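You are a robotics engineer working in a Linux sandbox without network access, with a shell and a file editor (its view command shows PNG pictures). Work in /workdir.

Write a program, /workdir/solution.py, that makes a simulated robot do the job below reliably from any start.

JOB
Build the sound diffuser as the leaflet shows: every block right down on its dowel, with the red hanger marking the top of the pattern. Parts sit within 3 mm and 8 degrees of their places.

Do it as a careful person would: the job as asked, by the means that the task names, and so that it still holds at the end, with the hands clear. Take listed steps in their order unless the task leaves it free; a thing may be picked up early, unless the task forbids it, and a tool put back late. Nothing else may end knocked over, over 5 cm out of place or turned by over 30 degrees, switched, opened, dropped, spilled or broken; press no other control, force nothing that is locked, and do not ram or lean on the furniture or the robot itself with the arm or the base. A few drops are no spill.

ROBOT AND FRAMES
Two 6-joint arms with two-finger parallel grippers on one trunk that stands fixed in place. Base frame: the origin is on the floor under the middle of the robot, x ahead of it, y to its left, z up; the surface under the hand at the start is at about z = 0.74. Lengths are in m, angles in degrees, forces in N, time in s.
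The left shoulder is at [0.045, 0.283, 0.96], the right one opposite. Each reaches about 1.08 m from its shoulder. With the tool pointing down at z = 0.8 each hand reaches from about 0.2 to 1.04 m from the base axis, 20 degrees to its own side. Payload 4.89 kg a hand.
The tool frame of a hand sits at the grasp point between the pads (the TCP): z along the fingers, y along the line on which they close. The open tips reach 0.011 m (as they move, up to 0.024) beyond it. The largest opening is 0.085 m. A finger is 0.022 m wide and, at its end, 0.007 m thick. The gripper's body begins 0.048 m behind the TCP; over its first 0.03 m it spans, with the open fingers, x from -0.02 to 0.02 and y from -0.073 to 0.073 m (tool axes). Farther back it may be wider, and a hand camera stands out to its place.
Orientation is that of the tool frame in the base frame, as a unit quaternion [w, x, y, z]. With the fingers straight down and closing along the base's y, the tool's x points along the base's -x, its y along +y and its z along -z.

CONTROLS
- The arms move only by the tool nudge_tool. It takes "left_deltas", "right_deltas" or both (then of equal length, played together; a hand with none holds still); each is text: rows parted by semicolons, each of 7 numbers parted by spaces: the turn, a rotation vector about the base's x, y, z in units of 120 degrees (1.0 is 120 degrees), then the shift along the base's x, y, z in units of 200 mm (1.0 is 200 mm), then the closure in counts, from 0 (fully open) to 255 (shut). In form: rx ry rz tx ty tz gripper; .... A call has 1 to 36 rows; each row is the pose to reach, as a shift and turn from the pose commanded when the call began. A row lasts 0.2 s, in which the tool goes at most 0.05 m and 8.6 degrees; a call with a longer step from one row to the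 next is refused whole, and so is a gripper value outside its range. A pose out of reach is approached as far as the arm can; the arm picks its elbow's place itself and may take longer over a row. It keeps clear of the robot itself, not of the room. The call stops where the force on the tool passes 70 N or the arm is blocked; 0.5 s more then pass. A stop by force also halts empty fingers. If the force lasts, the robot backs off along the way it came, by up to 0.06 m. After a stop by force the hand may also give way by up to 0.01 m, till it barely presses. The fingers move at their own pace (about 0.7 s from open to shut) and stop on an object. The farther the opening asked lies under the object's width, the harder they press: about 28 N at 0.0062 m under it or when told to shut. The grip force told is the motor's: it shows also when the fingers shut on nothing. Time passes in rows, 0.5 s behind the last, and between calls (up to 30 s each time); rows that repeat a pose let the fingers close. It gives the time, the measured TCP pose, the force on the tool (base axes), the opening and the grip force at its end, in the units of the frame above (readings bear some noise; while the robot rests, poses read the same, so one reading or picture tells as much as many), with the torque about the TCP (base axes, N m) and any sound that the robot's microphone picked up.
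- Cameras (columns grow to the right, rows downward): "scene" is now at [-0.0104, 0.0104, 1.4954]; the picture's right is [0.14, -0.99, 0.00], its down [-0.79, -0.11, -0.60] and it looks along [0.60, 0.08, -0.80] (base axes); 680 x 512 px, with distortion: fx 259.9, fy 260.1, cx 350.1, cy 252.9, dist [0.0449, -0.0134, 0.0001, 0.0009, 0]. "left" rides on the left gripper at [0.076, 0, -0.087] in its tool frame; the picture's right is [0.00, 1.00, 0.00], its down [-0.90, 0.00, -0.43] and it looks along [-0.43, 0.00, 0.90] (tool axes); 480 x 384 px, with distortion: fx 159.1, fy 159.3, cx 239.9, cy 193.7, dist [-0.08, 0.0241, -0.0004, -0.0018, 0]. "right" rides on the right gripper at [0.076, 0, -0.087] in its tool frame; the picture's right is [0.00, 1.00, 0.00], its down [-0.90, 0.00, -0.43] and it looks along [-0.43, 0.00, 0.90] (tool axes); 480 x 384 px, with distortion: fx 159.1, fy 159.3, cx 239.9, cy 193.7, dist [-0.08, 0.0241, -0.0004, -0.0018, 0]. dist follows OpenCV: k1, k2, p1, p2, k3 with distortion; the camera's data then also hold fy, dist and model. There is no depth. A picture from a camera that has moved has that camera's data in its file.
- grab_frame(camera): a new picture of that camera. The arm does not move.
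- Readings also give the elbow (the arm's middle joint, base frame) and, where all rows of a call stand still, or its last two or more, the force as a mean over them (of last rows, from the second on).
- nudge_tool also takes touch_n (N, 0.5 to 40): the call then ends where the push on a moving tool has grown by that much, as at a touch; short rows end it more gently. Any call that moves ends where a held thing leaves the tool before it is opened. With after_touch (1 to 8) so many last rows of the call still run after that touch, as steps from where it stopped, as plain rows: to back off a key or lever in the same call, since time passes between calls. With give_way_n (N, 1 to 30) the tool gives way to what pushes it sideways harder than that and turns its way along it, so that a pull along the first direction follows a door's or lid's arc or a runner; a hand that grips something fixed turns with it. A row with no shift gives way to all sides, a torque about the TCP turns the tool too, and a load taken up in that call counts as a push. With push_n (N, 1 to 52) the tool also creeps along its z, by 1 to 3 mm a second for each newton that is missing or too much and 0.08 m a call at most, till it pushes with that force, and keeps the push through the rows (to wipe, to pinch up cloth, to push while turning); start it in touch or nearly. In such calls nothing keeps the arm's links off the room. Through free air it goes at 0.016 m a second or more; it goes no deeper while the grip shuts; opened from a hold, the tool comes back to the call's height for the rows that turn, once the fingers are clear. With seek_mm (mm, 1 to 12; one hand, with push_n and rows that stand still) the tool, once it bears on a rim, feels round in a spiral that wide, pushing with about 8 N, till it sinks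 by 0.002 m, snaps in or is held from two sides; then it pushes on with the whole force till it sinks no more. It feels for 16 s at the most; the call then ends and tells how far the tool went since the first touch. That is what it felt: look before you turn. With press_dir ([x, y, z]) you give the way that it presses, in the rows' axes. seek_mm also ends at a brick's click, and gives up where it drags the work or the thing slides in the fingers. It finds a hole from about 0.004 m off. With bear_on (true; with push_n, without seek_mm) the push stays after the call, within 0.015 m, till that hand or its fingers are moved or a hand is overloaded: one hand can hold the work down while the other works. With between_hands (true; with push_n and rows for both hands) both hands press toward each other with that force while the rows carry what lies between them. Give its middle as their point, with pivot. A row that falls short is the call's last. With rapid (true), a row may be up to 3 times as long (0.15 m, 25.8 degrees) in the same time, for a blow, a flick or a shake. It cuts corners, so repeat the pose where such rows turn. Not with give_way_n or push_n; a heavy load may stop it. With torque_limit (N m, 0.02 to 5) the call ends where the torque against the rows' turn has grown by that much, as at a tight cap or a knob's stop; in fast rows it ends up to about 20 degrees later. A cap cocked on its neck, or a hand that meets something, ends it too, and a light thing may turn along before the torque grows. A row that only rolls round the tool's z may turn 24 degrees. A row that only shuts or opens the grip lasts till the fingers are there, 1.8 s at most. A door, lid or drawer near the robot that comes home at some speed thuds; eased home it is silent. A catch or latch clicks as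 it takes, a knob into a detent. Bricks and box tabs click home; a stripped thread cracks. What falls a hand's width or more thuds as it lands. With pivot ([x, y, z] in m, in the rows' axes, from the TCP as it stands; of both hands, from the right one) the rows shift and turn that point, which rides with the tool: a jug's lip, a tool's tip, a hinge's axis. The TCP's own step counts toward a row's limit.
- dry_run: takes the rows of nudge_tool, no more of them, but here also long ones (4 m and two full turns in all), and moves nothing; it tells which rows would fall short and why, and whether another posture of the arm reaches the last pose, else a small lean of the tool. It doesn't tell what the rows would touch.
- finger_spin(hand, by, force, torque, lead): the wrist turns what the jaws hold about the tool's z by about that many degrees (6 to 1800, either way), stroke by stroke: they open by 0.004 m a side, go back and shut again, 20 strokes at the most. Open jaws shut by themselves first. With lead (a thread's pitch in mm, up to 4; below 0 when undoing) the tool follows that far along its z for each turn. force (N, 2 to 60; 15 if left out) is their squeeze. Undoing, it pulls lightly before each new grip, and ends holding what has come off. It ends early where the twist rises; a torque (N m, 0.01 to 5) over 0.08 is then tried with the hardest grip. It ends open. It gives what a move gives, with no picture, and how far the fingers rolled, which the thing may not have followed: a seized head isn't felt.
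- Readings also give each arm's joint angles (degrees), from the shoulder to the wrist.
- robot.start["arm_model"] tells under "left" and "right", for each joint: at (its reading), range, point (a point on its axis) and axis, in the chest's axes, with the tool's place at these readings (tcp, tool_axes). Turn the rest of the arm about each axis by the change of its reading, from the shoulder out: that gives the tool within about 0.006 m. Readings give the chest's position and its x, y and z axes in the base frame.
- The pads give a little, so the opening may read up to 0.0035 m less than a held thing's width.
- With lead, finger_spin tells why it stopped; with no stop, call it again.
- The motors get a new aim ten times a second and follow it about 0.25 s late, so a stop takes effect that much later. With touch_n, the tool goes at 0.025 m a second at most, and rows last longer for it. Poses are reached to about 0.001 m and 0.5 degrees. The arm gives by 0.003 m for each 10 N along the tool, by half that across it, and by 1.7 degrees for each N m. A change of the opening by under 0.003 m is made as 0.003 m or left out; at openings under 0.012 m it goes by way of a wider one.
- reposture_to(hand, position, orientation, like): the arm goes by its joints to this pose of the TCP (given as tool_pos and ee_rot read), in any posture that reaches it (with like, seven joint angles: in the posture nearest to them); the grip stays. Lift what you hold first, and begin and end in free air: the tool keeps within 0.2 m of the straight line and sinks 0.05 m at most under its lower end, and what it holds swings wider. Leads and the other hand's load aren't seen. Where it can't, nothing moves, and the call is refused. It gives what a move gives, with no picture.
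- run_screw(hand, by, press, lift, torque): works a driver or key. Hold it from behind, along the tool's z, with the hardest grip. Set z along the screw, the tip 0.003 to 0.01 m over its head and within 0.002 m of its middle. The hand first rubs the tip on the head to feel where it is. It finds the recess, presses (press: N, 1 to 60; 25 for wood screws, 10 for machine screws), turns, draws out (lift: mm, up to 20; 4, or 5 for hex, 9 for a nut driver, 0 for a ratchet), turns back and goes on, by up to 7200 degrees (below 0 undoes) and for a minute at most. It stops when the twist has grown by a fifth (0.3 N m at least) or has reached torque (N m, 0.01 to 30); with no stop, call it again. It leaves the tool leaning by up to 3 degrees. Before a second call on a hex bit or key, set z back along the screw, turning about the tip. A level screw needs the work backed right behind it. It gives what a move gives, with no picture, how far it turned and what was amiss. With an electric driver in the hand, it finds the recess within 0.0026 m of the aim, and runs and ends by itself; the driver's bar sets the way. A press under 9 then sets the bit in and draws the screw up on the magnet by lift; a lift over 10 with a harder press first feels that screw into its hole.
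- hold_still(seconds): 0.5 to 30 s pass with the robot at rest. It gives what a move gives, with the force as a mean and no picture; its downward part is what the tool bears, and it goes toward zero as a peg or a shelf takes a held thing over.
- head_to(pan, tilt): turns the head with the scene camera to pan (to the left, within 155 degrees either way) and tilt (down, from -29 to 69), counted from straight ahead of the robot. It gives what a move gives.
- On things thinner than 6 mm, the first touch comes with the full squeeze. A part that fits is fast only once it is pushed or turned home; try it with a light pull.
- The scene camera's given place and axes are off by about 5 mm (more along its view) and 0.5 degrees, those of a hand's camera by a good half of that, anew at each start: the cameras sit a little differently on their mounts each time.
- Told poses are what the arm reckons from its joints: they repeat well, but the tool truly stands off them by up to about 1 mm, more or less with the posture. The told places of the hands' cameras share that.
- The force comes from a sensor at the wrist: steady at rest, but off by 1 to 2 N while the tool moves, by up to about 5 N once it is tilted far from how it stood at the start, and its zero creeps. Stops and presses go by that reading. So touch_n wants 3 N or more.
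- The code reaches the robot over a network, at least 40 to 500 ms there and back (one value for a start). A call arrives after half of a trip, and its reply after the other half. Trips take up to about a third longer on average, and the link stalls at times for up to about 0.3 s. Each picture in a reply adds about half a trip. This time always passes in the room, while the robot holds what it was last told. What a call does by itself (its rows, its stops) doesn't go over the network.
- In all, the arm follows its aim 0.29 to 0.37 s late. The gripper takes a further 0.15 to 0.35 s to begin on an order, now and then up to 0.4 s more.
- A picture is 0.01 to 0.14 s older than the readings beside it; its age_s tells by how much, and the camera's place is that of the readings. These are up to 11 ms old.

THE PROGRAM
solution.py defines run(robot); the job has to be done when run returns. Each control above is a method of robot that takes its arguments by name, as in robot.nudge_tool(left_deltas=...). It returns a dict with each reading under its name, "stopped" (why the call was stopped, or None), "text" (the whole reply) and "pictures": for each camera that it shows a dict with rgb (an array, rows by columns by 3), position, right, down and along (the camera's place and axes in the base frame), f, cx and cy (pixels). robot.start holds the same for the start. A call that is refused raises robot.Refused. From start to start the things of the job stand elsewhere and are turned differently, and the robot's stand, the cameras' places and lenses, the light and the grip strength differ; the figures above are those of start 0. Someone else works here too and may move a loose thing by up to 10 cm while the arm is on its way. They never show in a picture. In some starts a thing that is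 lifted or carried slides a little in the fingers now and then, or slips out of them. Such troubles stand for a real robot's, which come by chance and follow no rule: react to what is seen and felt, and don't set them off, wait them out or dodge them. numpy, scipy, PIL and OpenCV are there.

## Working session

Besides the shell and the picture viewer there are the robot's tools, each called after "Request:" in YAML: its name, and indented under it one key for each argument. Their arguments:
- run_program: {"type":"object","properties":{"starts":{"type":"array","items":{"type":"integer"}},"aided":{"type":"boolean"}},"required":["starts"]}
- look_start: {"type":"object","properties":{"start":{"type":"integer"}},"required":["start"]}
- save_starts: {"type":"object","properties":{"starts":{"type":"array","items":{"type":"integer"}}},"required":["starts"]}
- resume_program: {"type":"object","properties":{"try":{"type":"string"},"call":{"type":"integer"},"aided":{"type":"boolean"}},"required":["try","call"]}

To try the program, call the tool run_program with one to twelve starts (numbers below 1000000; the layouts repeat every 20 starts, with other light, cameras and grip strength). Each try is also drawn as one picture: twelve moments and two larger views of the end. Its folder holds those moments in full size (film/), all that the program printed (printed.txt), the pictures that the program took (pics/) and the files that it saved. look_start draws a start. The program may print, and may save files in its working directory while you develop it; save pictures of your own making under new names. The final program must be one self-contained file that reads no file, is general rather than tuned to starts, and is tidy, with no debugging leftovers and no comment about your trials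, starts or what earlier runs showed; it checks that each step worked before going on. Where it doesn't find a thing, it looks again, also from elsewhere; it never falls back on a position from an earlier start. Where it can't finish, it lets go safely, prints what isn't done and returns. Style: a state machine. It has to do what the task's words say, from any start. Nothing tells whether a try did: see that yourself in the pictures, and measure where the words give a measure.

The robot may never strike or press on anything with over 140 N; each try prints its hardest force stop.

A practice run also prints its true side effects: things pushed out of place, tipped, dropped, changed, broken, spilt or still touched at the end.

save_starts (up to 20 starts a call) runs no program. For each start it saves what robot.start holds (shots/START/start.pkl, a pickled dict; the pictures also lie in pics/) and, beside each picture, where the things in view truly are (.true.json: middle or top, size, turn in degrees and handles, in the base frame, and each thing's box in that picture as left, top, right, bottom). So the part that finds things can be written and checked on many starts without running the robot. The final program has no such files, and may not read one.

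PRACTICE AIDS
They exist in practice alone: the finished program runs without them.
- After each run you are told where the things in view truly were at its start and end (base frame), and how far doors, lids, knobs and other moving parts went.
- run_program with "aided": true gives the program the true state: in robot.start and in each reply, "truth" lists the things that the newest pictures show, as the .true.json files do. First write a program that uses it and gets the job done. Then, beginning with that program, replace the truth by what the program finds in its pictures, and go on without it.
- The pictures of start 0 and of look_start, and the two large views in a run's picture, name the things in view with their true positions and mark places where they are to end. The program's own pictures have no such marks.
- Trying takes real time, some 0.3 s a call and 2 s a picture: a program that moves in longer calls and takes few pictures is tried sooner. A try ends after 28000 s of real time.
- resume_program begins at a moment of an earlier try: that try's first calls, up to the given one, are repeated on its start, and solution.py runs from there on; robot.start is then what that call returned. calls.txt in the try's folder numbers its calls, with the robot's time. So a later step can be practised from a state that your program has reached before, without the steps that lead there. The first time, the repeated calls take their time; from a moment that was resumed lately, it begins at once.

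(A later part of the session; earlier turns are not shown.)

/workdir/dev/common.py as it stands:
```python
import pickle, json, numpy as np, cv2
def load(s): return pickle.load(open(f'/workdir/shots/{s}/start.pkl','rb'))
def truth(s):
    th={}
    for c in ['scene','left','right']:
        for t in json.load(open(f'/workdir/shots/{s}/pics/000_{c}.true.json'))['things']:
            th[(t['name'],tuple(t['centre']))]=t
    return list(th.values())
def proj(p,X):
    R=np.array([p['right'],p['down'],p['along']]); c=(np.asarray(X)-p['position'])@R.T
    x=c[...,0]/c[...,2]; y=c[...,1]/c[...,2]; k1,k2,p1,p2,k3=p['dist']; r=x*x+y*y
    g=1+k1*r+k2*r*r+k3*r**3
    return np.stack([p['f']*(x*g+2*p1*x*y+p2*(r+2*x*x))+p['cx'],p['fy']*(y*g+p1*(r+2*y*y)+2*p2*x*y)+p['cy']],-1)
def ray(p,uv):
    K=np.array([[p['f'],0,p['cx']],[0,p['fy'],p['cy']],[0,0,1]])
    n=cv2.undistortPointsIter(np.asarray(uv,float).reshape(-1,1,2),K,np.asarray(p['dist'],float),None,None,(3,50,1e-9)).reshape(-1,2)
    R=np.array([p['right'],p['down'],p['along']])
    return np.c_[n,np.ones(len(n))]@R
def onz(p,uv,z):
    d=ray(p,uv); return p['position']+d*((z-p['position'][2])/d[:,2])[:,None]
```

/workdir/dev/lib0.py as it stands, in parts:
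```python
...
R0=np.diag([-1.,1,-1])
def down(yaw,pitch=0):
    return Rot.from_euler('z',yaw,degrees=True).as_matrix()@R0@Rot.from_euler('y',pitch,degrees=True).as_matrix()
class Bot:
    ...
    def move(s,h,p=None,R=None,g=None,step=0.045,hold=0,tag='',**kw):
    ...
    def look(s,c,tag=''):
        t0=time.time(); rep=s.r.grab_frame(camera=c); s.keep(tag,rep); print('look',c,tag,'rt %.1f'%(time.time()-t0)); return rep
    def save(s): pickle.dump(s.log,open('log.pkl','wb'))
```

View /workdir/pics/a.png

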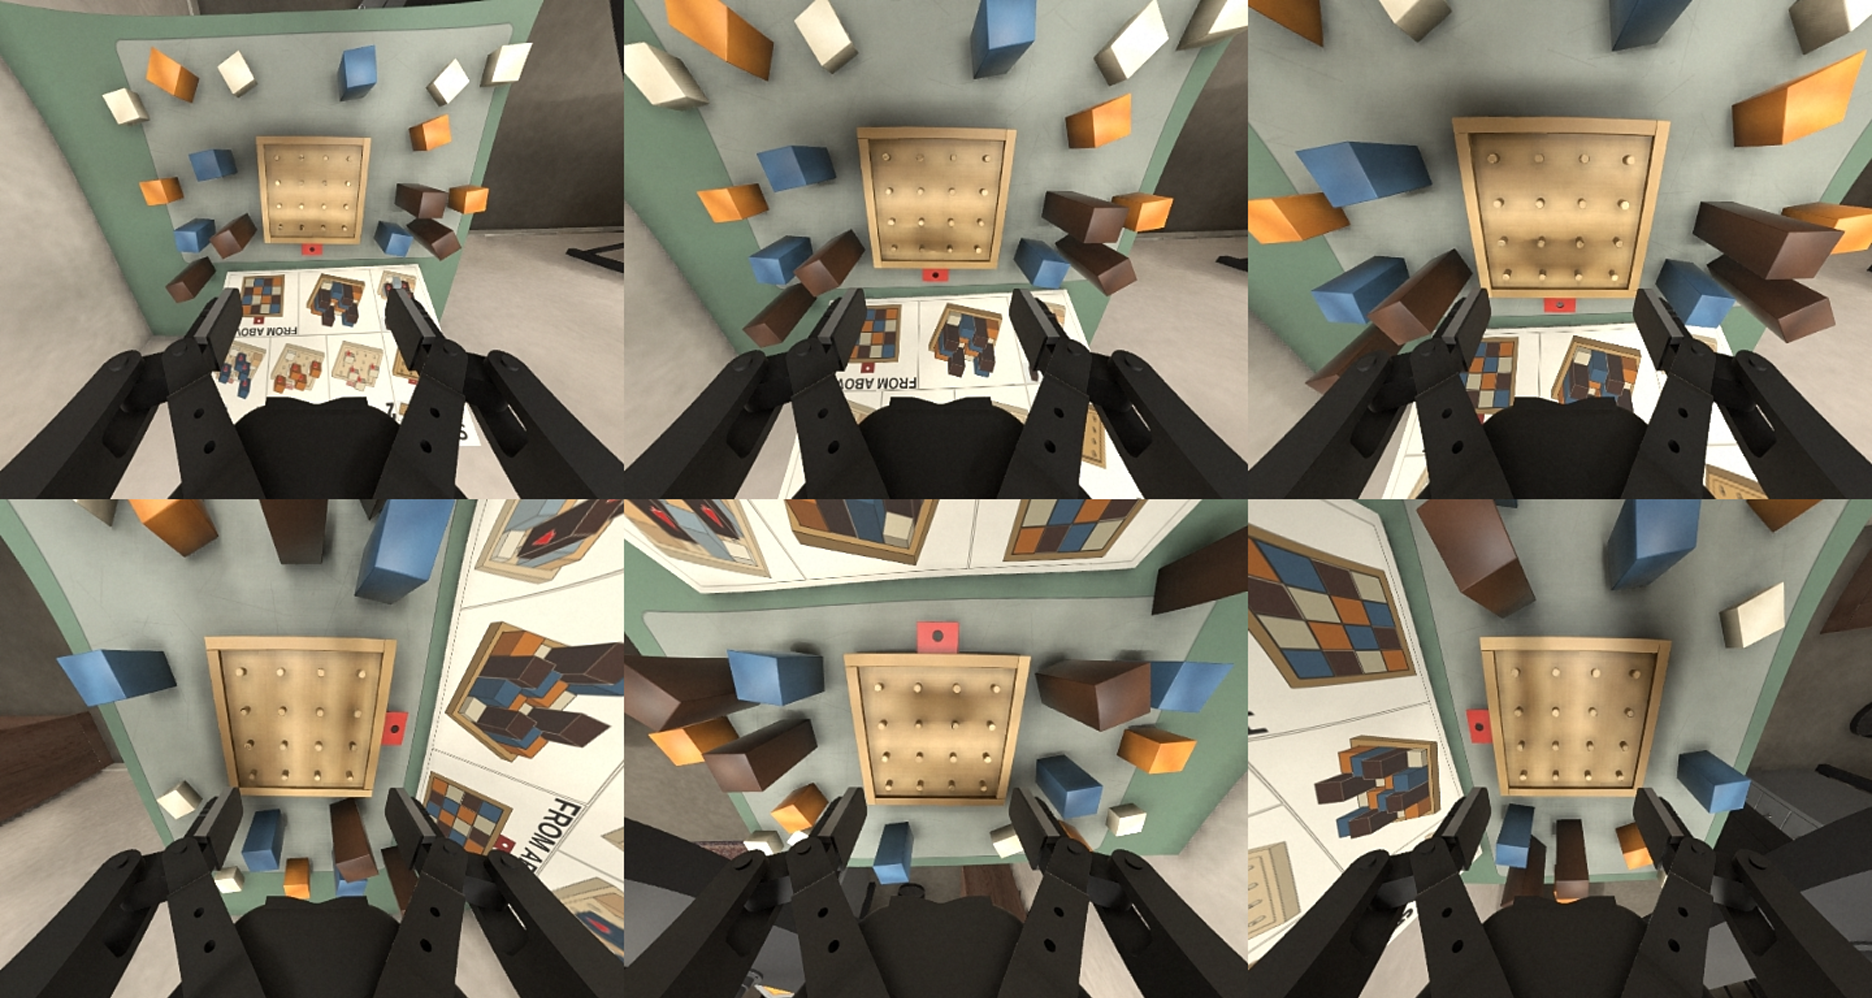

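```bash
cd /workdir/runs/003_start0; python3 - <<'E'
import cv2,glob,numpy as np
a=cv2.imread('pics/009_right.png')[80:250,145:335]; b=cv2.imread('pics/012_right.png')[85:255,140:330]
cv2.imwrite('/workdir/pics/a.png',cv2.resize(np.hstack([a,b]),None,fx=5,fy=5,interpolation=cv2.INTER_CUBIC))
E
```

```text
(no output)
```

View /workdir/pics/a.png

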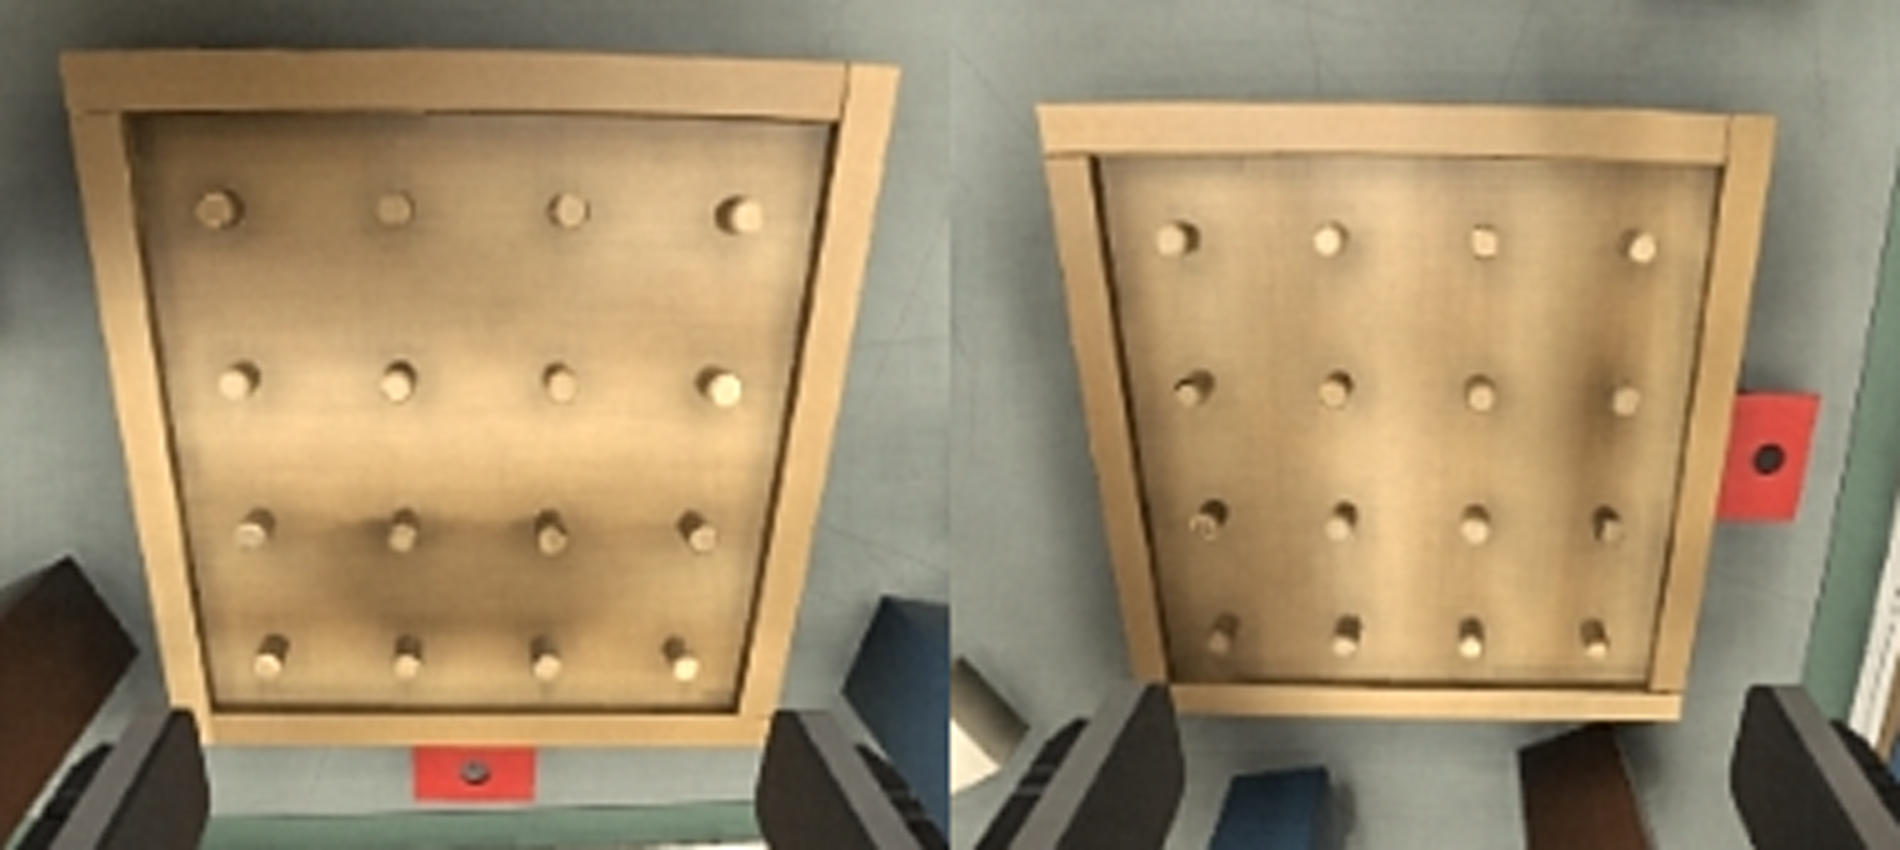

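View /workdir/runs/003_start0/film.png

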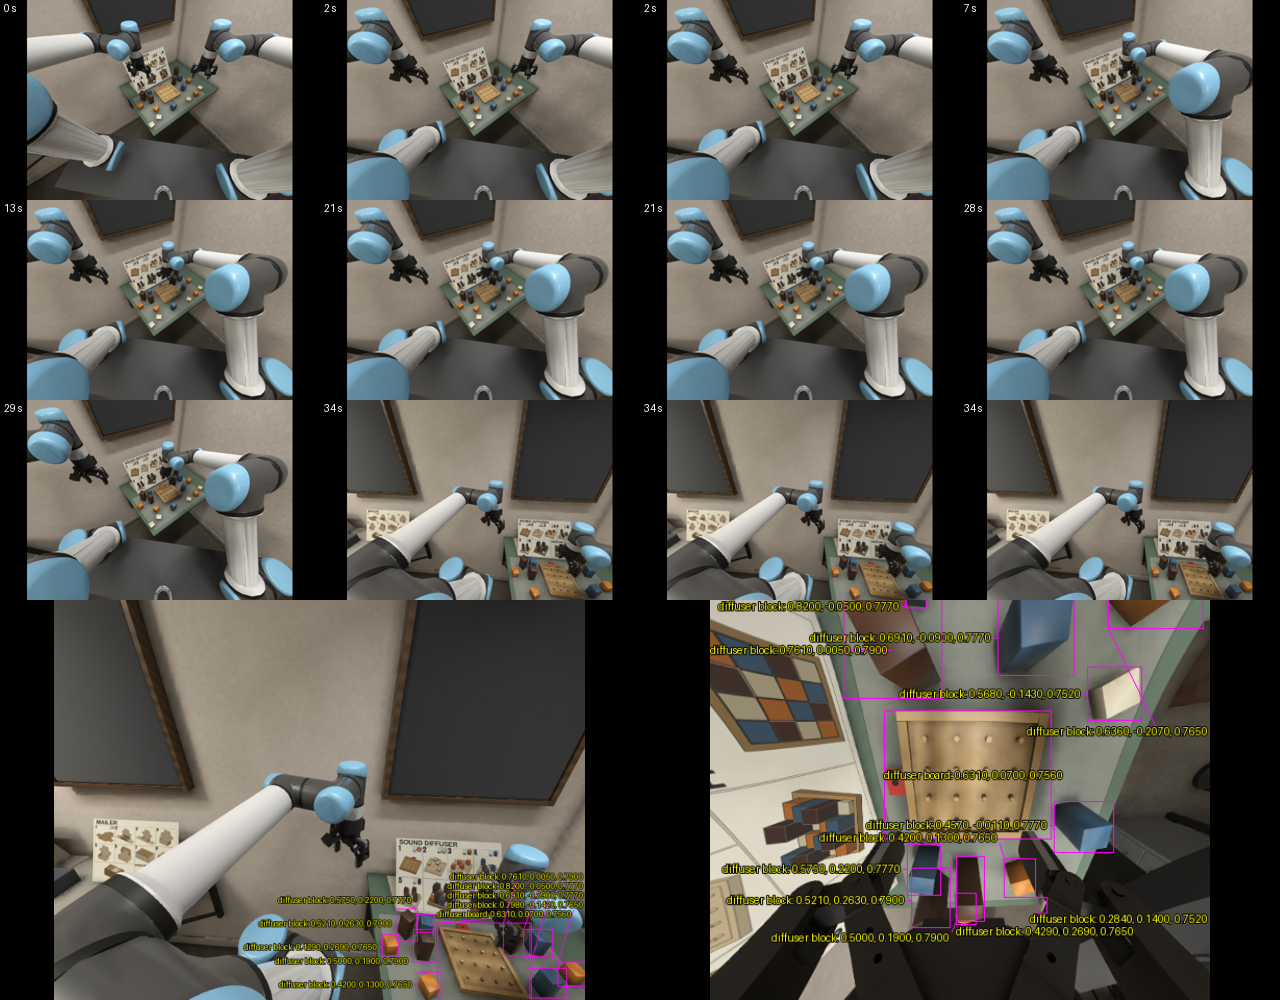

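```bash
cd /workdir/runs/003_start0; python3 - <<'E'
import sys; sys.path.insert(0,'/workdir/dev')
from common import *
from scipy.optimize import least_squares
log=pickle.load(open('log.pkl','rb')); pics={t:r['pictures'] for t,r in log if r.get('pictures')}
A=pics['over0.88']['right']; B=pics['turn']['right']
print({k:v for k,v in A.items() if k!='rgb'})
fa=lambda p:(np.array(p)+.5)/5-.5+[145,80]
fb=lambda p:(np.array(p)+.5-[950,0])/5-.5+[140,85]
# board frame: x right, y to hanger. In A picture right = base left = -x ; down=+y
dA=fa([[214,210],[394,208],[569,210],[743,216],[234,383],[397,384],[561,385],[724,389],[250,535],[402,537],[552,539],[703,539],[268,663],[407,663],[546,664],[685,667]])
dB=fb([[1174,241],[1328,241],[1485,241],[1641,248],[1187,393],[1334,392],[1480,396],[1626,402],[1205,524],[1340,526],[1475,525],[1606,529],[1222,641],[1346,643],[1470,644],[1597,646]])
gA=np.array([[1.5-c,r-1.5] for r in range(4) for c in range(4)]); gB=np.array([[r-1.5,c-1.5] for r in range(4) for c in range(4)])
oA=fa([[60,52],[901,66],[205,744]]); sA=np.array([[1,-1],[-1,-1],[1,1]])
iA=fa([[121,113],[839,121],[213,714],[738,712]]); siA=np.array([[1,-1],[-1,-1],[1,1],[-1,1]])
oB=fb([[1036,104],[1776,116],[1680,720]]); sB=np.array([[-1,-1],[-1,1],[1,1]])
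iB=fb([[1090,156],[1725,165],[1648,690]]); 
fA=fa([[135,122],[829,128],[220,703],[730,704]])
hA=fa([[415,801],[534,801]]); hB=fb([[1819,394],[1793,521]])
def res(x):
    cx,cy,a,p,zd,ro,ri,zr,zf,hw,hy,zh=x
    R=np.array([[np.cos(a),-np.sin(a)],[np.sin(a),np.cos(a)]])
    W=lambda g,z:np.c_[g@R.T+[cx,cy],np.full(len(g),z)]
    return np.concatenate([(proj(A,W(gA*p,zd))-dA),(proj(B,W(gB*p,zd))-dB),proj(A,W(sA*ro,zr))-oA,proj(A,W(siA*ri,zr))-iA,proj(B,W(sB*ro,zr))-oB,proj(B,W(sB*ri,zr))-iB,proj(A,W(siA*ri,zf))-fA,proj(A,W(np.array([[hw,hy],[-hw,hy]]),zh))-hA,proj(B,W(np.array([[-hw,hy],[hw,hy]]),zh))-hB]).ravel()
r=least_squares(res,[0.62,0.06,-0.82,0.04,0.773,0.0925,0.08,0.765,0.75,0.02,0.12,0.745]); print(r.x.round(5),np.degrees(r.x[2]),np.sqrt(np.mean(r.fun**2)))
print(r.fun.reshape(-1,2).round(1).tolist())
E
```

```text
{'position': array([0.5748, 0.0167, 0.9658]), 'right': array([-0.6815,  0.7318,  0.005 ]), 'down': array([0.6605, 0.6122, 0.4346]), 'along': array([ 0.3151,  0.2995, -0.9006]), 'f': 159.1, 'cx': 239.9, 'cy': 193.7, 'fy': 159.3, 'dist': array([-0.08  ,  0.0241, -0.0004, -0.0018,  0.    ]), 'model': 'radial', 'age_s': 0.104}
[ 0.6203   0.06103 -0.82959  0.03975  0.77325  0.09095  0.07941  0.76966
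  0.76357  0.01983  0.11869  0.76392] -47.5321058636161 0.6278771890576367
[[0.2, 0.2], [-0.5, 0.5], [0.1, 0.5], [0.2, 0.2], [0.1, 0.7], [0.0, 0.6], [-0.1, 0.7], [-0.5, 0.4], [0.4, 0.3], [0.0, 0.1], [0.2, -0.1], [-0.3, 0.1], [-0.0, 0.3], [-0.1, 0.5], [-0.0, 0.4], [-0.4, -0.2], [-0.9, -0.8], [-0.6, -0.6], [-0.5, -0.2], [-0.5, -0.8], [0.1, -0.5], [-0.4, -0.1], [-0.4, -0.4], [-0.6, -1.0], [-0.2, -0.2], [-0.3, -0.2], [-0.2, 0.4], [0.6, 0.0], [-0.6, -0.5], [-0.3, -0.5], [0.1, -0.3], [-0.2, -0.4], [-0.1, 1.1], [-0.7, 0.5], [-4.7, -0.2], [-0.1, 0.6], [-0.4, 0.8], [-0.0, -0.2], [-0.4, 0.5], [-0.4, -0.2], [-0.5, -0.3], [-0.7, -0.6], [-0.6, -0.5], [-0.7, -0.4], [-0.1, -0.2], [-0.8, -0.8], [-0.6, -0.2], [-0.3, -0.4], [0.1, -0.2], [-0.1, 0.1], [0.1, 0.2], [-0.1, -0.1], [-0.1, -0.3]]
```

```bash
cd /workdir; python3 - <<'E'
import sys; sys.path.insert(0,'dev')
from common import *
# top-down maps in table axes at table height and at floor height
rows=[]
for z in [0.74,0.0]:
  ims=[]
  for s in [8,19,1]:
    p=load(s)['pictures']['scene']
    g=np.mgrid[0:550,0:620].astype(float)
    u=g[1]*0.002-0.12; v=1.1-g[0]*0.002
    X=np.stack([(u+v)/2**.5,(v-u)/2**.5,np.full_like(u,z)],-1)
    m=proj(p,X).astype(np.float32)
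    a=cv2.remap(p['rgb'][...,::-1],m[...,0],m[...,1],cv2.INTER_CUBIC); a=cv2.convertScaleAbs(a,alpha=1.5)
    for k in range(0,12):
        cv2.putText(a,'%.1f'%(k/10),(int((k/10+0.12)/0.002)-10,545),0,0.4,(0,255,255),1); cv2.line(a,(int((k/10+0.12)/0.002),500),(int((k/10+0.12)/0.002),530),(0,255,255))
        cv2.putText(a,'%.1f'%(k/10),(0,int((1.1-k/10)/0.002)+4),0,0.4,(0,255,255),1)
    ims.append(a)
  rows.append(np.hstack(ims))
cv2.imwrite('pics/a.png',np.vstack(rows))
E
```

```text
(no output)
```

View /workdir/pics/a.png

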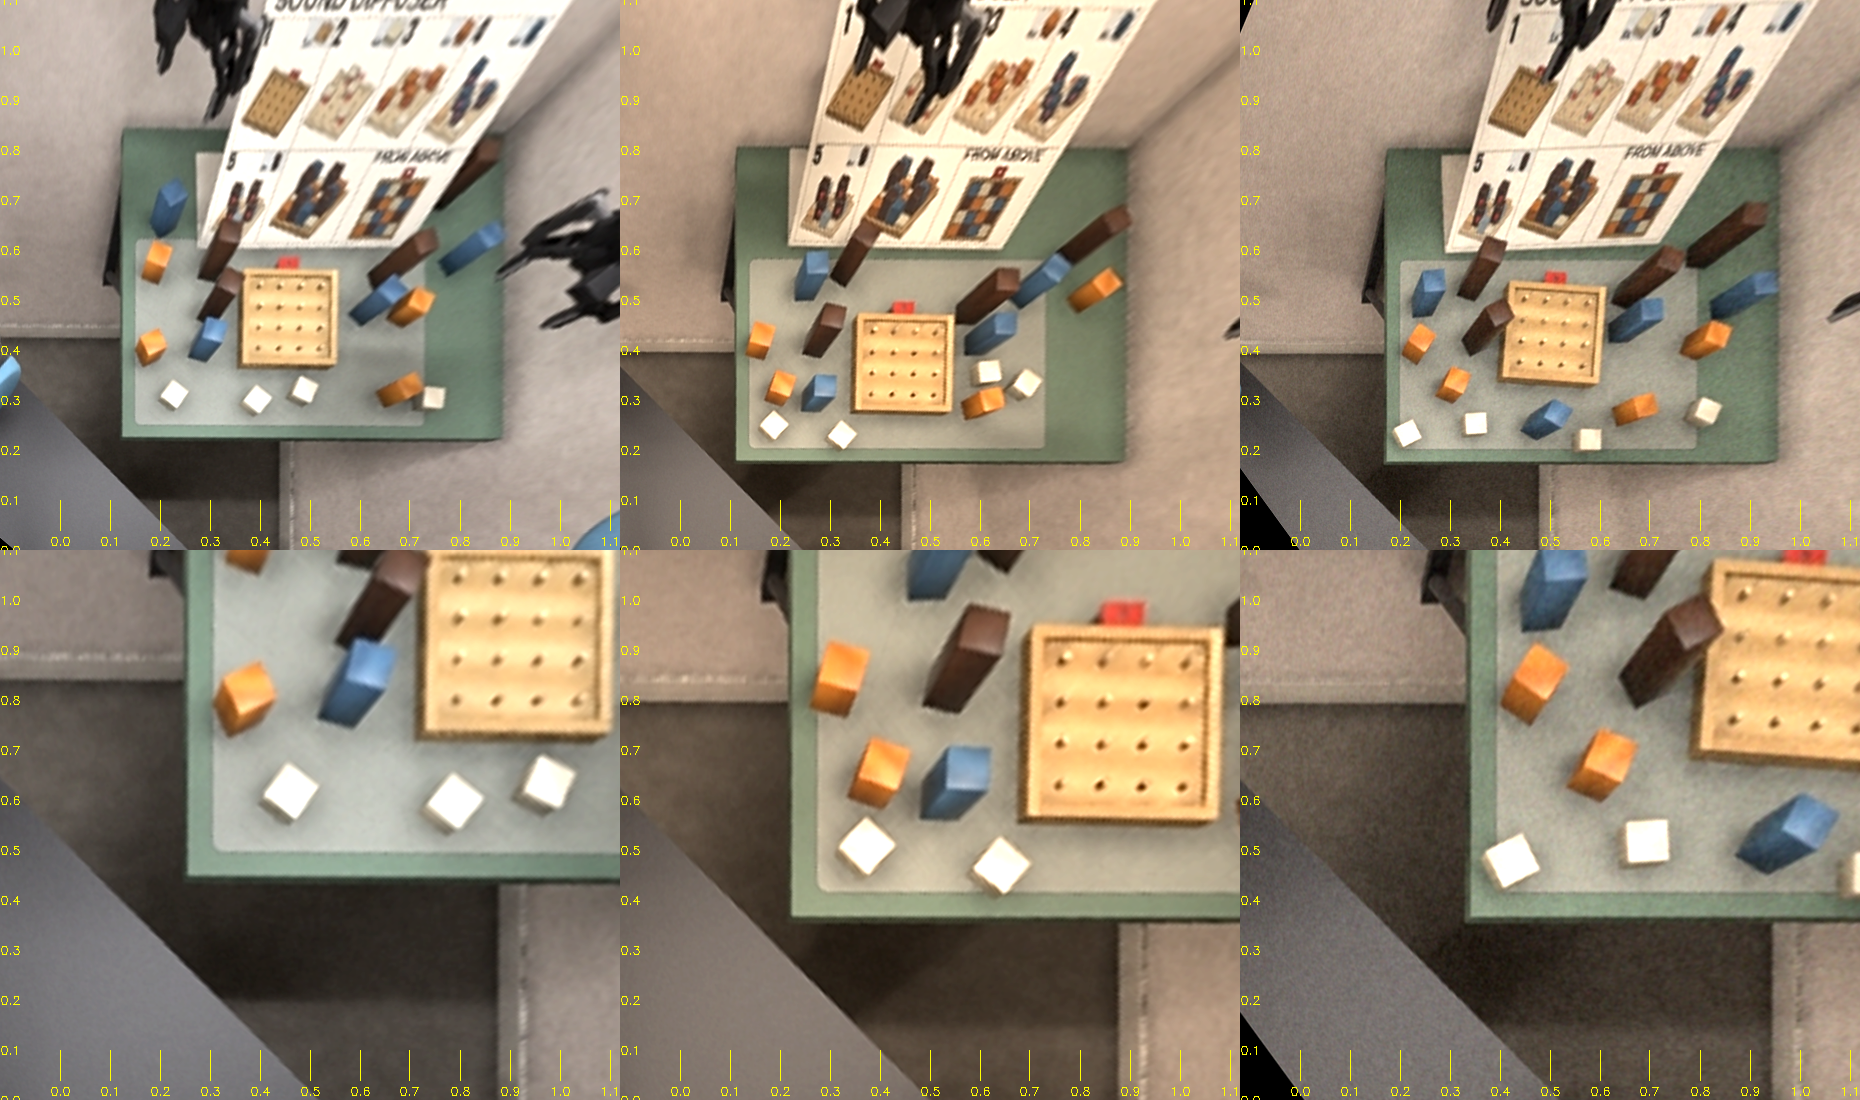

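```bash
cd /workdir; cat > dev/colstat.py <<'E'
import sys; sys.path.insert(0,'/workdir/dev')
from common import *
def corners(t):
    a=np.radians(t['yaw']); R=np.array([[np.cos(a),-np.sin(a),0],[np.sin(a),np.cos(a),0],[0,0,1]])
    S=np.array([[x,y,z] for x in(-.5,.5) for y in(-.5,.5) for z in(-.5,.5)])*t['size']
    return S@R.T+t['centre']
data={k:[] for k in ['25','50','75','100','33','bg']}
for s in range(20):
    d=load(s); th=truth(s)
    for c in ['left','right']:
        p=d['pictures'][c]; im=p['rgb'].astype(np.float32); lab=np.zeros(im.shape[:2],np.uint8)
        for i in sorted(range(len(th)),key=lambda i:-np.linalg.norm(np.array(th[i]['centre'])-p['position'])):
            X=corners(th[i]); 
            if ((X-p['position'])@p['along']).min()<0.05: continue
            cv2.fillConvexPoly(lab,cv2.convexHull(proj(p,X).round().astype(np.int32)),i+1)
        b=np.array(th[0]['centre']); bu,bv=(b[0]-b[1])/2**.5,(b[0]+b[1])/2**.5
        u,v=np.meshgrid(np.arange(-.22,.2,.004)+bu,np.arange(-.16,.1,.004)+bv)
        m=proj(p,np.stack([(u+v)/2**.5,(v-u)/2**.5,u*0+.74],-1).reshape(-1,3)).round().astype(int)
        m=m[(m[:,0]>0)&(m[:,0]<480)&(m[:,1]>0)&(m[:,1]<210)]
        m=m[cv2.dilate(lab,np.ones((7,7)))[m[:,1],m[:,0]]==0]
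        if len(m)<200: continue
        px=im[m[:,1],m[:,0]]; ref=np.median(px,0); print(s,c,ref,end='; ')
        data['bg'].append(px/ref)
        for i,t in enumerate(th):
            k=cv2.erode((lab==i+1).astype(np.uint8),np.ones((7,7) if i else (21,21)))>0; k[210:]=0
            data[str(int(round(t['size'][2]*1000)))].append(im[k]/ref)
out=np.full((600,1500,3),30,np.uint8)
col={'25':(255,255,255),'50':(0,140,255),'75':(255,120,0),'100':(60,60,160),'33':(0,220,220),'bg':(100,200,100)}
for k in ['bg','33','25','50','75','100']:
    x=np.log(np.concatenate(data[k])+0.03); x=x[np.random.permutation(len(x))[:8000]]
    a=x[:,0]-x[:,1]; b=x[:,1]-x[:,2]; l=x[:,1]
    print('\n',k,np.percentile(a,[2,10,50,90,98]).round(2),np.percentile(b,[2,10,50,90,98]).round(2),np.percentile(l,[2,10,50,90,98]).round(2),end='')
    for (p,q,ox) in [(a,b,0),(a,l/2.5+.5,750)]:
        X=((p+1)*330).astype(int).clip(0,749)+ox; Y=(599-(q+.7)*270).astype(int).clip(0,599); out[Y,X]=col[k]
for ox in(0,750):
  for t in np.arange(-1,1.3,.25): cv2.putText(out,'%.2f'%t,(int((t+1)*330)+ox-15,595),0,.4,(255,255,255))
for t in np.arange(-.5,1.5,.25): cv2.putText(out,'%.2f'%t,(0,int(599-(t+.7)*270)),0,.4,(255,255,255)); cv2.putText(out,'%.2f'%((t-.5)*2.5),(750,int(599-(t+.7)*270)),0,.4,(255,255,255))
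cv2.imwrite('/workdir/pics/a.png',out)
E
python3 dev/colstat.py
```

```text
0 left [143. 149. 140.]; 0 right [167. 169. 155.]; 1 left [89. 87. 80.]; 1 right [138. 137. 126.]; 2 left [165. 166. 157.]; 2 right [126. 128. 119.]; 3 left [203. 200. 179.]; 3 right [189. 186. 168.]; 4 left [144. 129. 106.]; 4 right [137. 129. 108.]; 5 left [156. 134. 112.]; 5 right [114. 112. 102.]; 6 left [132. 122. 105.]; 6 right [156. 149. 128.]; 7 left [113. 111.  95.]; 7 right [135. 135. 119.]; 8 left [176. 176. 167.]; 8 right [142. 138. 129.]; 9 left [135. 130. 113.]; 9 right [144. 139. 115.]; 10 left [149. 139. 117.]; 10 right [152. 139. 112.]; 11 left [118. 116. 100.]; 11 right [126. 126. 110.]; 12 left [125. 124. 114.]; 12 right [149. 144. 132.]; 13 left [168. 161. 140.]; 13 right [130. 124. 107.]; 14 left [160. 146. 121.]; 14 right [158. 151. 129.]; 15 left [138. 133. 115.]; 15 right [136. 130. 112.]; 16 left [136. 130. 108.]; 16 right [145. 138. 113.]; 17 left [185. 184. 165.]; 17 right [174. 175. 159.]; 18 left [170. 152. 126.]; 18 right [161. 152. 131.]; 19 left [150. 138. 116.]; 19 right [142. 135. 117.]; 
 bg [-0.02 -0.01 -0.    0.01  0.02] [-0.02 -0.01 -0.    0.01  0.02] [-0.22 -0.11  0.03  0.11  0.16]
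 33 [0.08 0.14 0.19 0.22 0.36] [0.18 0.22 0.26 0.33 0.65] [-0.66 -0.02  0.22  0.33  0.39]
 25 [-0.04 -0.01  0.04  0.08  0.11] [-0.1  -0.05  0.02  0.11  0.15] [-0.7  -0.39  0.43  0.58  0.62]
 50 [0.16 0.3  0.43 0.51 0.55] [0.21 0.33 0.56 0.78 0.92] [-1.15 -0.93 -0.09  0.15  0.23]
 75 [-0.32 -0.29 -0.23 -0.14 -0.04] [-0.32 -0.3  -0.25 -0.15 -0.05] [-1.28 -1.04 -0.58  0.03  0.12]
 100 [0.1  0.16 0.28 0.38 0.42] [-0.02  0.02  0.15  0.28  0.34] [-1.67 -1.48 -1.18 -0.38 -0.15]
```

View /workdir/pics/a.png

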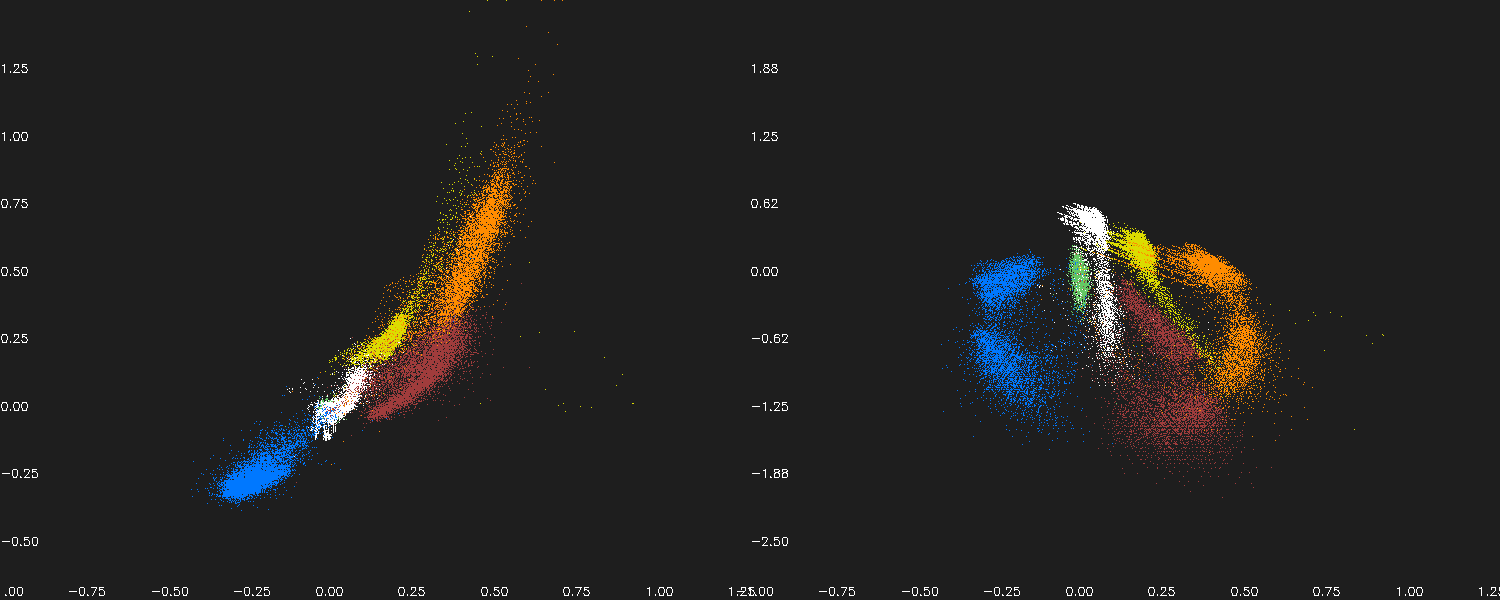

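```bash
cd /workdir; cat > dev/fit0.py <<'E'
import cv2, numpy as np
from scipy.optimize import least_squares
from scipy.spatial.transform import Rotation as Rot
def rz(a): return np.array([[np.cos(a),-np.sin(a),0],[np.sin(a),np.cos(a),0],[0,0,1]])
class View:
    def __init__(s,p):
        s.p=p; s.img=p['rgb'].astype(np.float32); s.R0=np.array([p['right'],p['down'],p['along']]).T; s.p0=np.array(p['position'])
    def pose(s,m): return s.R0@Rot.from_rotvec(m[:3]).as_matrix(), s.p0+s.R0@m[3:6]
    def proj(s,X,m):
        R,t=s.pose(m); c=(X-t)@R; p=s.p
        x=c[...,0]/c[...,2]; y=c[...,1]/c[...,2]; k1,k2,p1,p2,k3=p['dist']; r=x*x+y*y
        g=1+k1*r+k2*r*r+k3*r**3
        uv=np.stack([p['f']*(x*g+2*p1*x*y+p2*(r+2*x*x))+p['cx'],p['fy']*(y*g+p1*(r+2*y*y)+2*p2*x*y)+p['cy']],-1)
        return uv
    def samp(s,uv):
        uv=uv.astype(np.float32); sh=uv.shape[:-1]; uv=uv.reshape(sh[0],-1,2)
        return cv2.remap(s.img,uv[...,0],uv[...,1],cv2.INTER_CUBIC,borderMode=cv2.BORDER_REPLICATE).reshape(*sh,3)
def edges(v,X,T,m,w):
    uv=v.proj(X,m); t=v.proj(X+T*1e-3,m)-uv; t/=np.linalg.norm(t,axis=1)[:,None]; n=np.c_[t[:,1],-t[:,0]]
    s=np.arange(-w-1,w+1.01,.25)
    P=uv[:,None,None]+s[None,:,None,None]*n[:,None,None]+np.array([-1,0,1])[None,None,:,None]*t[:,None,None]
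    c=v.samp(P).mean(2); g=np.linalg.norm(c[:,4:]-c[:,:-4],axis=2); s=s[2:-2]
    k=g[:,1:-1].argmax(1)+1; i=np.arange(len(k)); a,b,d=g[i,k-1],g[i,k],g[i,k+1]
    off=s[k]+.125*(a-d)/np.minimum(a-2*b+d,-1e-6)
    ok=(b>10)&(b>a)&(b>d)&(uv[:,0]>5)&(uv[:,0]<475)&(uv[:,1]>5)&(uv[:,1]<215)
    return uv+off[:,None]*n,n,ok
def square(h,z,n=24,f=.9):
    X=[];T=[]
    for k in range(4):
        R=rz(k*np.pi/2); t=np.linspace(-f,f,n)
        X.append(np.c_[np.full(n,h),t*h,np.full(n,z)]@R.T); T.append(np.tile(R[:,1],(n,1)))
    return np.vstack(X),np.vstack(T)
def calibrate(views,b0,free=False,ro=.0925,zr=.768,verbose=True):
    x=np.r_[np.zeros(6),b0,ro,zr]
    def model(x):
        X,T=square(x[9],x[10]); R=rz(x[8]); return X@R.T+[x[6],x[7],0],T@R.T
    for w in [6,3,1.5,1.5]:
        X,T=model(x); obs=[]
        for v in views:
            q,n,ok=edges(v,X,T,x[:6],w); c=v.pose(x[:6])[1]
            ok&=((c-X)*np.cross(T,[0,0,1])).sum(1)<0
            obs.append((q,n,ok))
        def res(x):
            X,T=model(x)
            r=[((v.proj(X,x[:6])-q)*n).sum(1)[ok] for v,(q,n,ok) in zip(views,obs)]
            k=1e1 if free else 1e5
            return np.concatenate(r+[x[:3]/0.005*.3,x[3:6]/.003*.3,[(x[9]-ro)*k,(x[10]-zr)*k]])
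        r=least_squares(res,x,loss='soft_l1',f_scale=.3,x_scale=np.r_[np.full(3,.01),np.full(3,.002),.002,.002,.01,.002,.002]); x=r.x
    if verbose: print('mount',np.degrees(x[:3]).round(2),(x[3:6]*1000).round(2),'board',x[6:8].round(5),np.degrees(x[8]).round(2),x[9:].round(5),'n',len(r.fun),'med',np.median(abs(r.fun)).round(3))
    return x
E
python3 - <<'E'
import sys,pickle; sys.path.insert(0,'/workdir/dev')
from fit0 import *
log=pickle.load(open('runs/003_start0/log.pkl','rb')); V=[View(r['pictures']['right']) for t,r in log if 'right' in r.get('pictures',{})]
x=calibrate(V,[0.6208,0.0605,np.radians(-47)],True)
x=calibrate(V,[0.6208,0.0605,np.radians(-47)],False)
x=calibrate(V[1:],[0.6208,0.0605,np.radians(-47)],False)
x=calibrate(V[2:],[0.6208,0.0605,np.radians(-47)],False)
E
```

```text
mount [-0.46  2.08  0.58] [-9.24  3.38 10.37] board [0.62206 0.06119] -47.17 [0.08063 0.78728] n 399 med 0.231
mount [0.16 0.19 0.05] [-1.57  0.41 -1.32] board [0.62061 0.06016] -47.63 [0.0925 0.768 ] n 460 med 0.12
mount [0.13 0.12 0.05] [-1.23  0.26 -1.29] board [0.6206  0.06017] -47.65 [0.0925 0.768 ] n 364 med 0.11
mount [0.09 0.21 0.08] [-1.7   0.08 -1.25] board [0.6206  0.06017] -47.62 [0.0925 0.768 ] n 268 med 0.11
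```

```bash
cd /workdir; cat dev/lib0.py dev/fit0.py > solution.py; cat >> solution.py <<'E'
def run(robot):
    b=Bot(robot); th=robot.start['truth']
    bd=[t for t in th if 'board' in t['name']][0]; a=np.radians(bd['yaw']); c=np.array(bd['centre'])-rz(a)@[0,.014,0]
    b.move('left',[0.35,0.42,1.1],tag='leftaway')
    V=[]
    for yaw,z in [(43,1.0),(43,.87),(-47,.88),(-137,.91),(-47,.95),(43,.95),(133,.88)]:
        b.move('right',np.r_[c[:2],z],down(yaw),hold=2,tag='cal'); V.append(View(b.look('right','cal')['pictures']['right']))
    x=calibrate(V,[c[0],c[1],a]); c=np.r_[x[6:8],0]; a=x[8]
    b.move('right',[0.42,-0.12,1.0],down(0),tag='side')
    Rl=Rot.from_euler('x',-65,degrees=True).as_matrix()@down(-90)
    b.move('left',[0.42,0.3,1.16],down(-90),tag='l'); b.move('left',[0.42,0.06,1.19],Rl,hold=2,tag='l'); b.look('left','side0')
    b.move('right',[0.42,-0.12,1.0],down(-90),g=0,hold=2,tag='side'); b.move('right',[0.42,-0.12,1.0],down(0),g=0,hold=2,tag='side')
    b.move('right',[0.42,-0.12,1.0],down(90),g=0,hold=2,tag='side'); b.look('left','side1')
    for g in [60,90,110,130]:
        b.move('right',g=g,hold=2,tag='g%d'%g)
    b.look('left','side2')
    b.move('left',[0.42,0.3,1.19],Rl,tag='l')
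    b.move('right',[0.568,-0.143,0.9],down(72),g=70,hold=2,tag='hover'); b.look('right','hover')
    b.move('right',[0.568,-0.143,0.80],down(72),hold=2,tag='hover2'); b.look('right','hover2')
    b.move('right',[0.568,-0.143,0.774],down(72),touch_n=8,tag='down')
    b.move('right',g=255,tag='close'); b.look('right','held0')
    b.move('right',[0.568,-0.143,0.9],down(72),hold=2,tag='lift'); b.look('right','held1')
    b.move('right',[0.42,-0.08,1.12],down(0),tag='show')
    b.move('right',[0.42,-0.08,1.15],Rot.from_euler('x',55,degrees=True).as_matrix()@down(0),tag='show')
    b.move('left',[0.42,0.02,1.14],Rl,hold=2,tag='l'); b.look('left','under')
    b.move('left',[0.42,0.3,1.19],Rl,tag='l')
    b.move('right',[0.42,-0.08,1.1],down(0),tag='show')
    yaw=np.degrees(a)+90; P=c+rz(a)@[.02,.02,0]
    b.move('right',P+[0,0,.9],down(yaw),hold=2,tag='over'); b.look('right','over')
    b.move('right',P+[0,0,.83],down(yaw),hold=2,tag='over'); b.look('right','over')
    for off in [6,4,3,2,1,0]:
        Q=P+rz(a)@[off/1000,0,0]
        b.move('right',Q+[0,0,.812],down(yaw),hold=2,tag='pre')
        b.move('right',Q+[0,0,.78],down(yaw),step=.002,touch_n=6,tag='ins%d'%off); print('   z',b.pose('right')[0][2]); b.look('right','ins%d'%off)
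        b.move('right',b.pose('right')[0]*[1,1,0]+[0,0,.812],down(yaw),step=.005,tag='up')
    b.save()
E
```

```text
(no output)
```

Request:
run_program:
  starts: [0]
  aided: true

```text
start 0: the program ran to its end; ended at 132 s after 72 calls; force stops 0; side effects: df white2 is still touched; picture: runs/004_start0/film.png
truly, at the start (base frame, m): diffuser board middle [0.631, 0.07, 0.756], turned -47.0 degrees; diffuser block middle [0.354, 0.096, 0.752], turned -179.0 degrees; diffuser block middle [0.724, -0.252, 0.752], turned 57.0 degrees; diffuser block middle [0.568, -0.143, 0.752], turned 162.0 degrees; diffuser block middle [0.284, 0.14, 0.752], turned 45.0 degrees; diffuser block middle [0.636, -0.207, 0.765], turned -77.0 degrees; diffuser block middle [0.42, 0.13, 0.765], turned 156.0 degrees; diffuser block middle [0.798, -0.142, 0.765], turned -42.0 degrees; diffuser block middle [0.429, 0.269, 0.765], turned -127.0 degrees; diffuser block middle [0.457, -0.011, 0.777], turned -37.0 degrees; diffuser block middle [0.691, -0.09, 0.777], turned -127.0 degrees; diffuser block middle [0.82, -0.05, 0.777], turned -51.0 degrees; diffuser block middle [0.575, 0.22, 0.777], turned -56.0 degrees; diffuser block middle [0.5, 0.19, 0.79], turned -46.0 degrees; diffuser block middle [0.521, 0.263, 0.79], turned -99.0 degrees; diffuser block middle [0.761, 0.005, 0.79], turned -112.0 degrees
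truly, at the end (base frame, m): diffuser board middle [0.631, 0.07, 0.756], turned -48.0 degrees; diffuser block middle [0.354, 0.096, 0.752], turned -179.0 degrees; diffuser block middle [0.724, -0.252, 0.752], turned 57.0 degrees; diffuser block middle [0.649, 0.059, 0.79], turned 132.0 degrees; diffuser block middle [0.284, 0.14, 0.752], turned 45.0 degrees; diffuser block middle [0.636, -0.207, 0.765], turned -77.0 degrees; diffuser block middle [0.42, 0.13, 0.765], turned 156.0 degrees; diffuser block middle [0.798, -0.142, 0.765], turned -42.0 degrees; diffuser block middle [0.429, 0.269, 0.765], turned -127.0 degrees; diffuser block middle [0.457, -0.011, 0.777], turned -37.0 degrees; diffuser block middle [0.691, -0.09, 0.777], turned -127.0 degrees; diffuser block middle [0.82, -0.05, 0.777], turned -51.0 degrees; diffuser block middle [0.575, 0.22, 0.777], turned -56.0 degrees; diffuser block middle [0.5, 0.19, 0.79], turned -46.0 degrees; diffuser block middle [0.521, 0.263, 0.79], turned -99.0 degrees; diffuser block middle [0.761, 0.005, 0.79], turned -112.0 degrees
got []
   z 0.8073
look right ins4 rt 1.1
up t 108.4 rt 1.0 err [ 0.  -1.  -0.1] [ 0.11  0.04 -0.29] F [0.3, -0.7, -0.4] T [0.08, 0.05, -0.03] gap 0.0389 27.5 stop None []
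pre t 110.0 rt 1.0 err [-1.   0.5  0.1] [ 0.11  0.04 -0.29] F [0.2, -0.3, -0.4] T [0.05, 0.03, -0.01] gap 0.0389 27.7 stop None []
ins3 t 112.1 rt 1.4 err [ 0.2  0.6 27.6] [0.11 0.04 0.22] F [0.7, -0.2, 0.5] T [0.01, 0.07, -0.02] gap 0.0389 27.4 stop stopped in row 6 (right hand): the force on the tool changed by as much as was asked; the commanded pose now lies on the row's line, as far along as the tool got []
   z 0.8076
look right ins3 rt 0.8
up t 113.9 rt 1.3 err [-0.3  0.  -0.7] [-0.4   0.09 -0.14] F [0.6, -0.4, -0.7] T [0.05, 0.09, -0.02] gap 0.0389 28.0 stop None []
pre t 115.5 rt 1.0 err [-0.5 -0.3  0.3] [ 0.17  0.19 -0.14] F [0.5, -0.4, -0.2] T [0.04, 0.07, -0.03] gap 0.0389 27.6 stop None []
ins2 t 117.4 rt 1.5 err [-0.5 -0.3 27.6] [ 0.17  0.19 -0.03] F [0.3, -0.1, 0.6] T [0.03, 0.07, -0.01] gap 0.0389 27.9 stop stopped in row 5 (right hand): the force on the tool changed by as much as was asked; the commanded pose now lies on the row's line, as far along as the tool got []
   z 0.8076
look right ins2 rt 0.7
up t 119.2 rt 1.1 err [ 0.1  0.2 -0.7] [-0.26 -0.59  0.48] F [0.3, -0.1, -0.7] T [0.0, 0.03, -0.03] gap 0.0389 27.6 stop None []
pre t 120.8 rt 1.4 err [ 0.2 -0.   0.4] [ 0.17  0.19 -0.03] F [0.4, -0.3, -0.3] T [0.06, 0.05, -0.03] gap 0.0389 28.4 stop None []
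ins1 t 123.0 rt 1.4 err [-0.1  0.9 25.8] [ 0.17  0.19 -0.03] F [-0.2, 0.4, 0.2] T [0.04, 0.05, -0.01] gap 0.0389 27.4 stop stopped in row 7 (right hand): the force on the tool changed by as much as was asked; the commanded pose now lies on the row's line, as far along as the tool got []
   z 0.8058
look right ins1 rt 0.7
up t 125.0 rt 1.2 err [ 0.1 -1.1  0.3] [ 0.17  0.19 -0.03] F [0.3, -0.2, -0.4] T [0.0, 0.05, -0.03] gap 0.0389 27.8 stop None []
pre t 126.6 rt 1.0 err [ 0.7  0.3 -0.2] [-0.4   0.09 -0.03] F [0.2, -0.2, -0.5] T [0.03, 0.04, -0.02] gap 0.0389 27.6 stop None []
ins0 t 129.7 rt 2.4 err [ 0.3  0.8 14.6] [-0.26  0.02 -0.03] F [0.4, 0.0, 0.7] T [0.0, 0.07, -0.02] gap 0.0389 27.3 stop stopped in row 11 (right hand): the force on the tool changed by as much as was asked; the commanded pose now lies on the row's line, as far along as the tool got []
   z 0.7946
look right ins0 rt 0.8
up t 132.1 rt 1.4 err [-0.2 -0.9 -0.4] [ 0.31 -0.49 -0.03] F [0.6, 0.1, -0.6] T [0.0, 0.08, -0.05] gap 0.0389 27.7 stop None []
```

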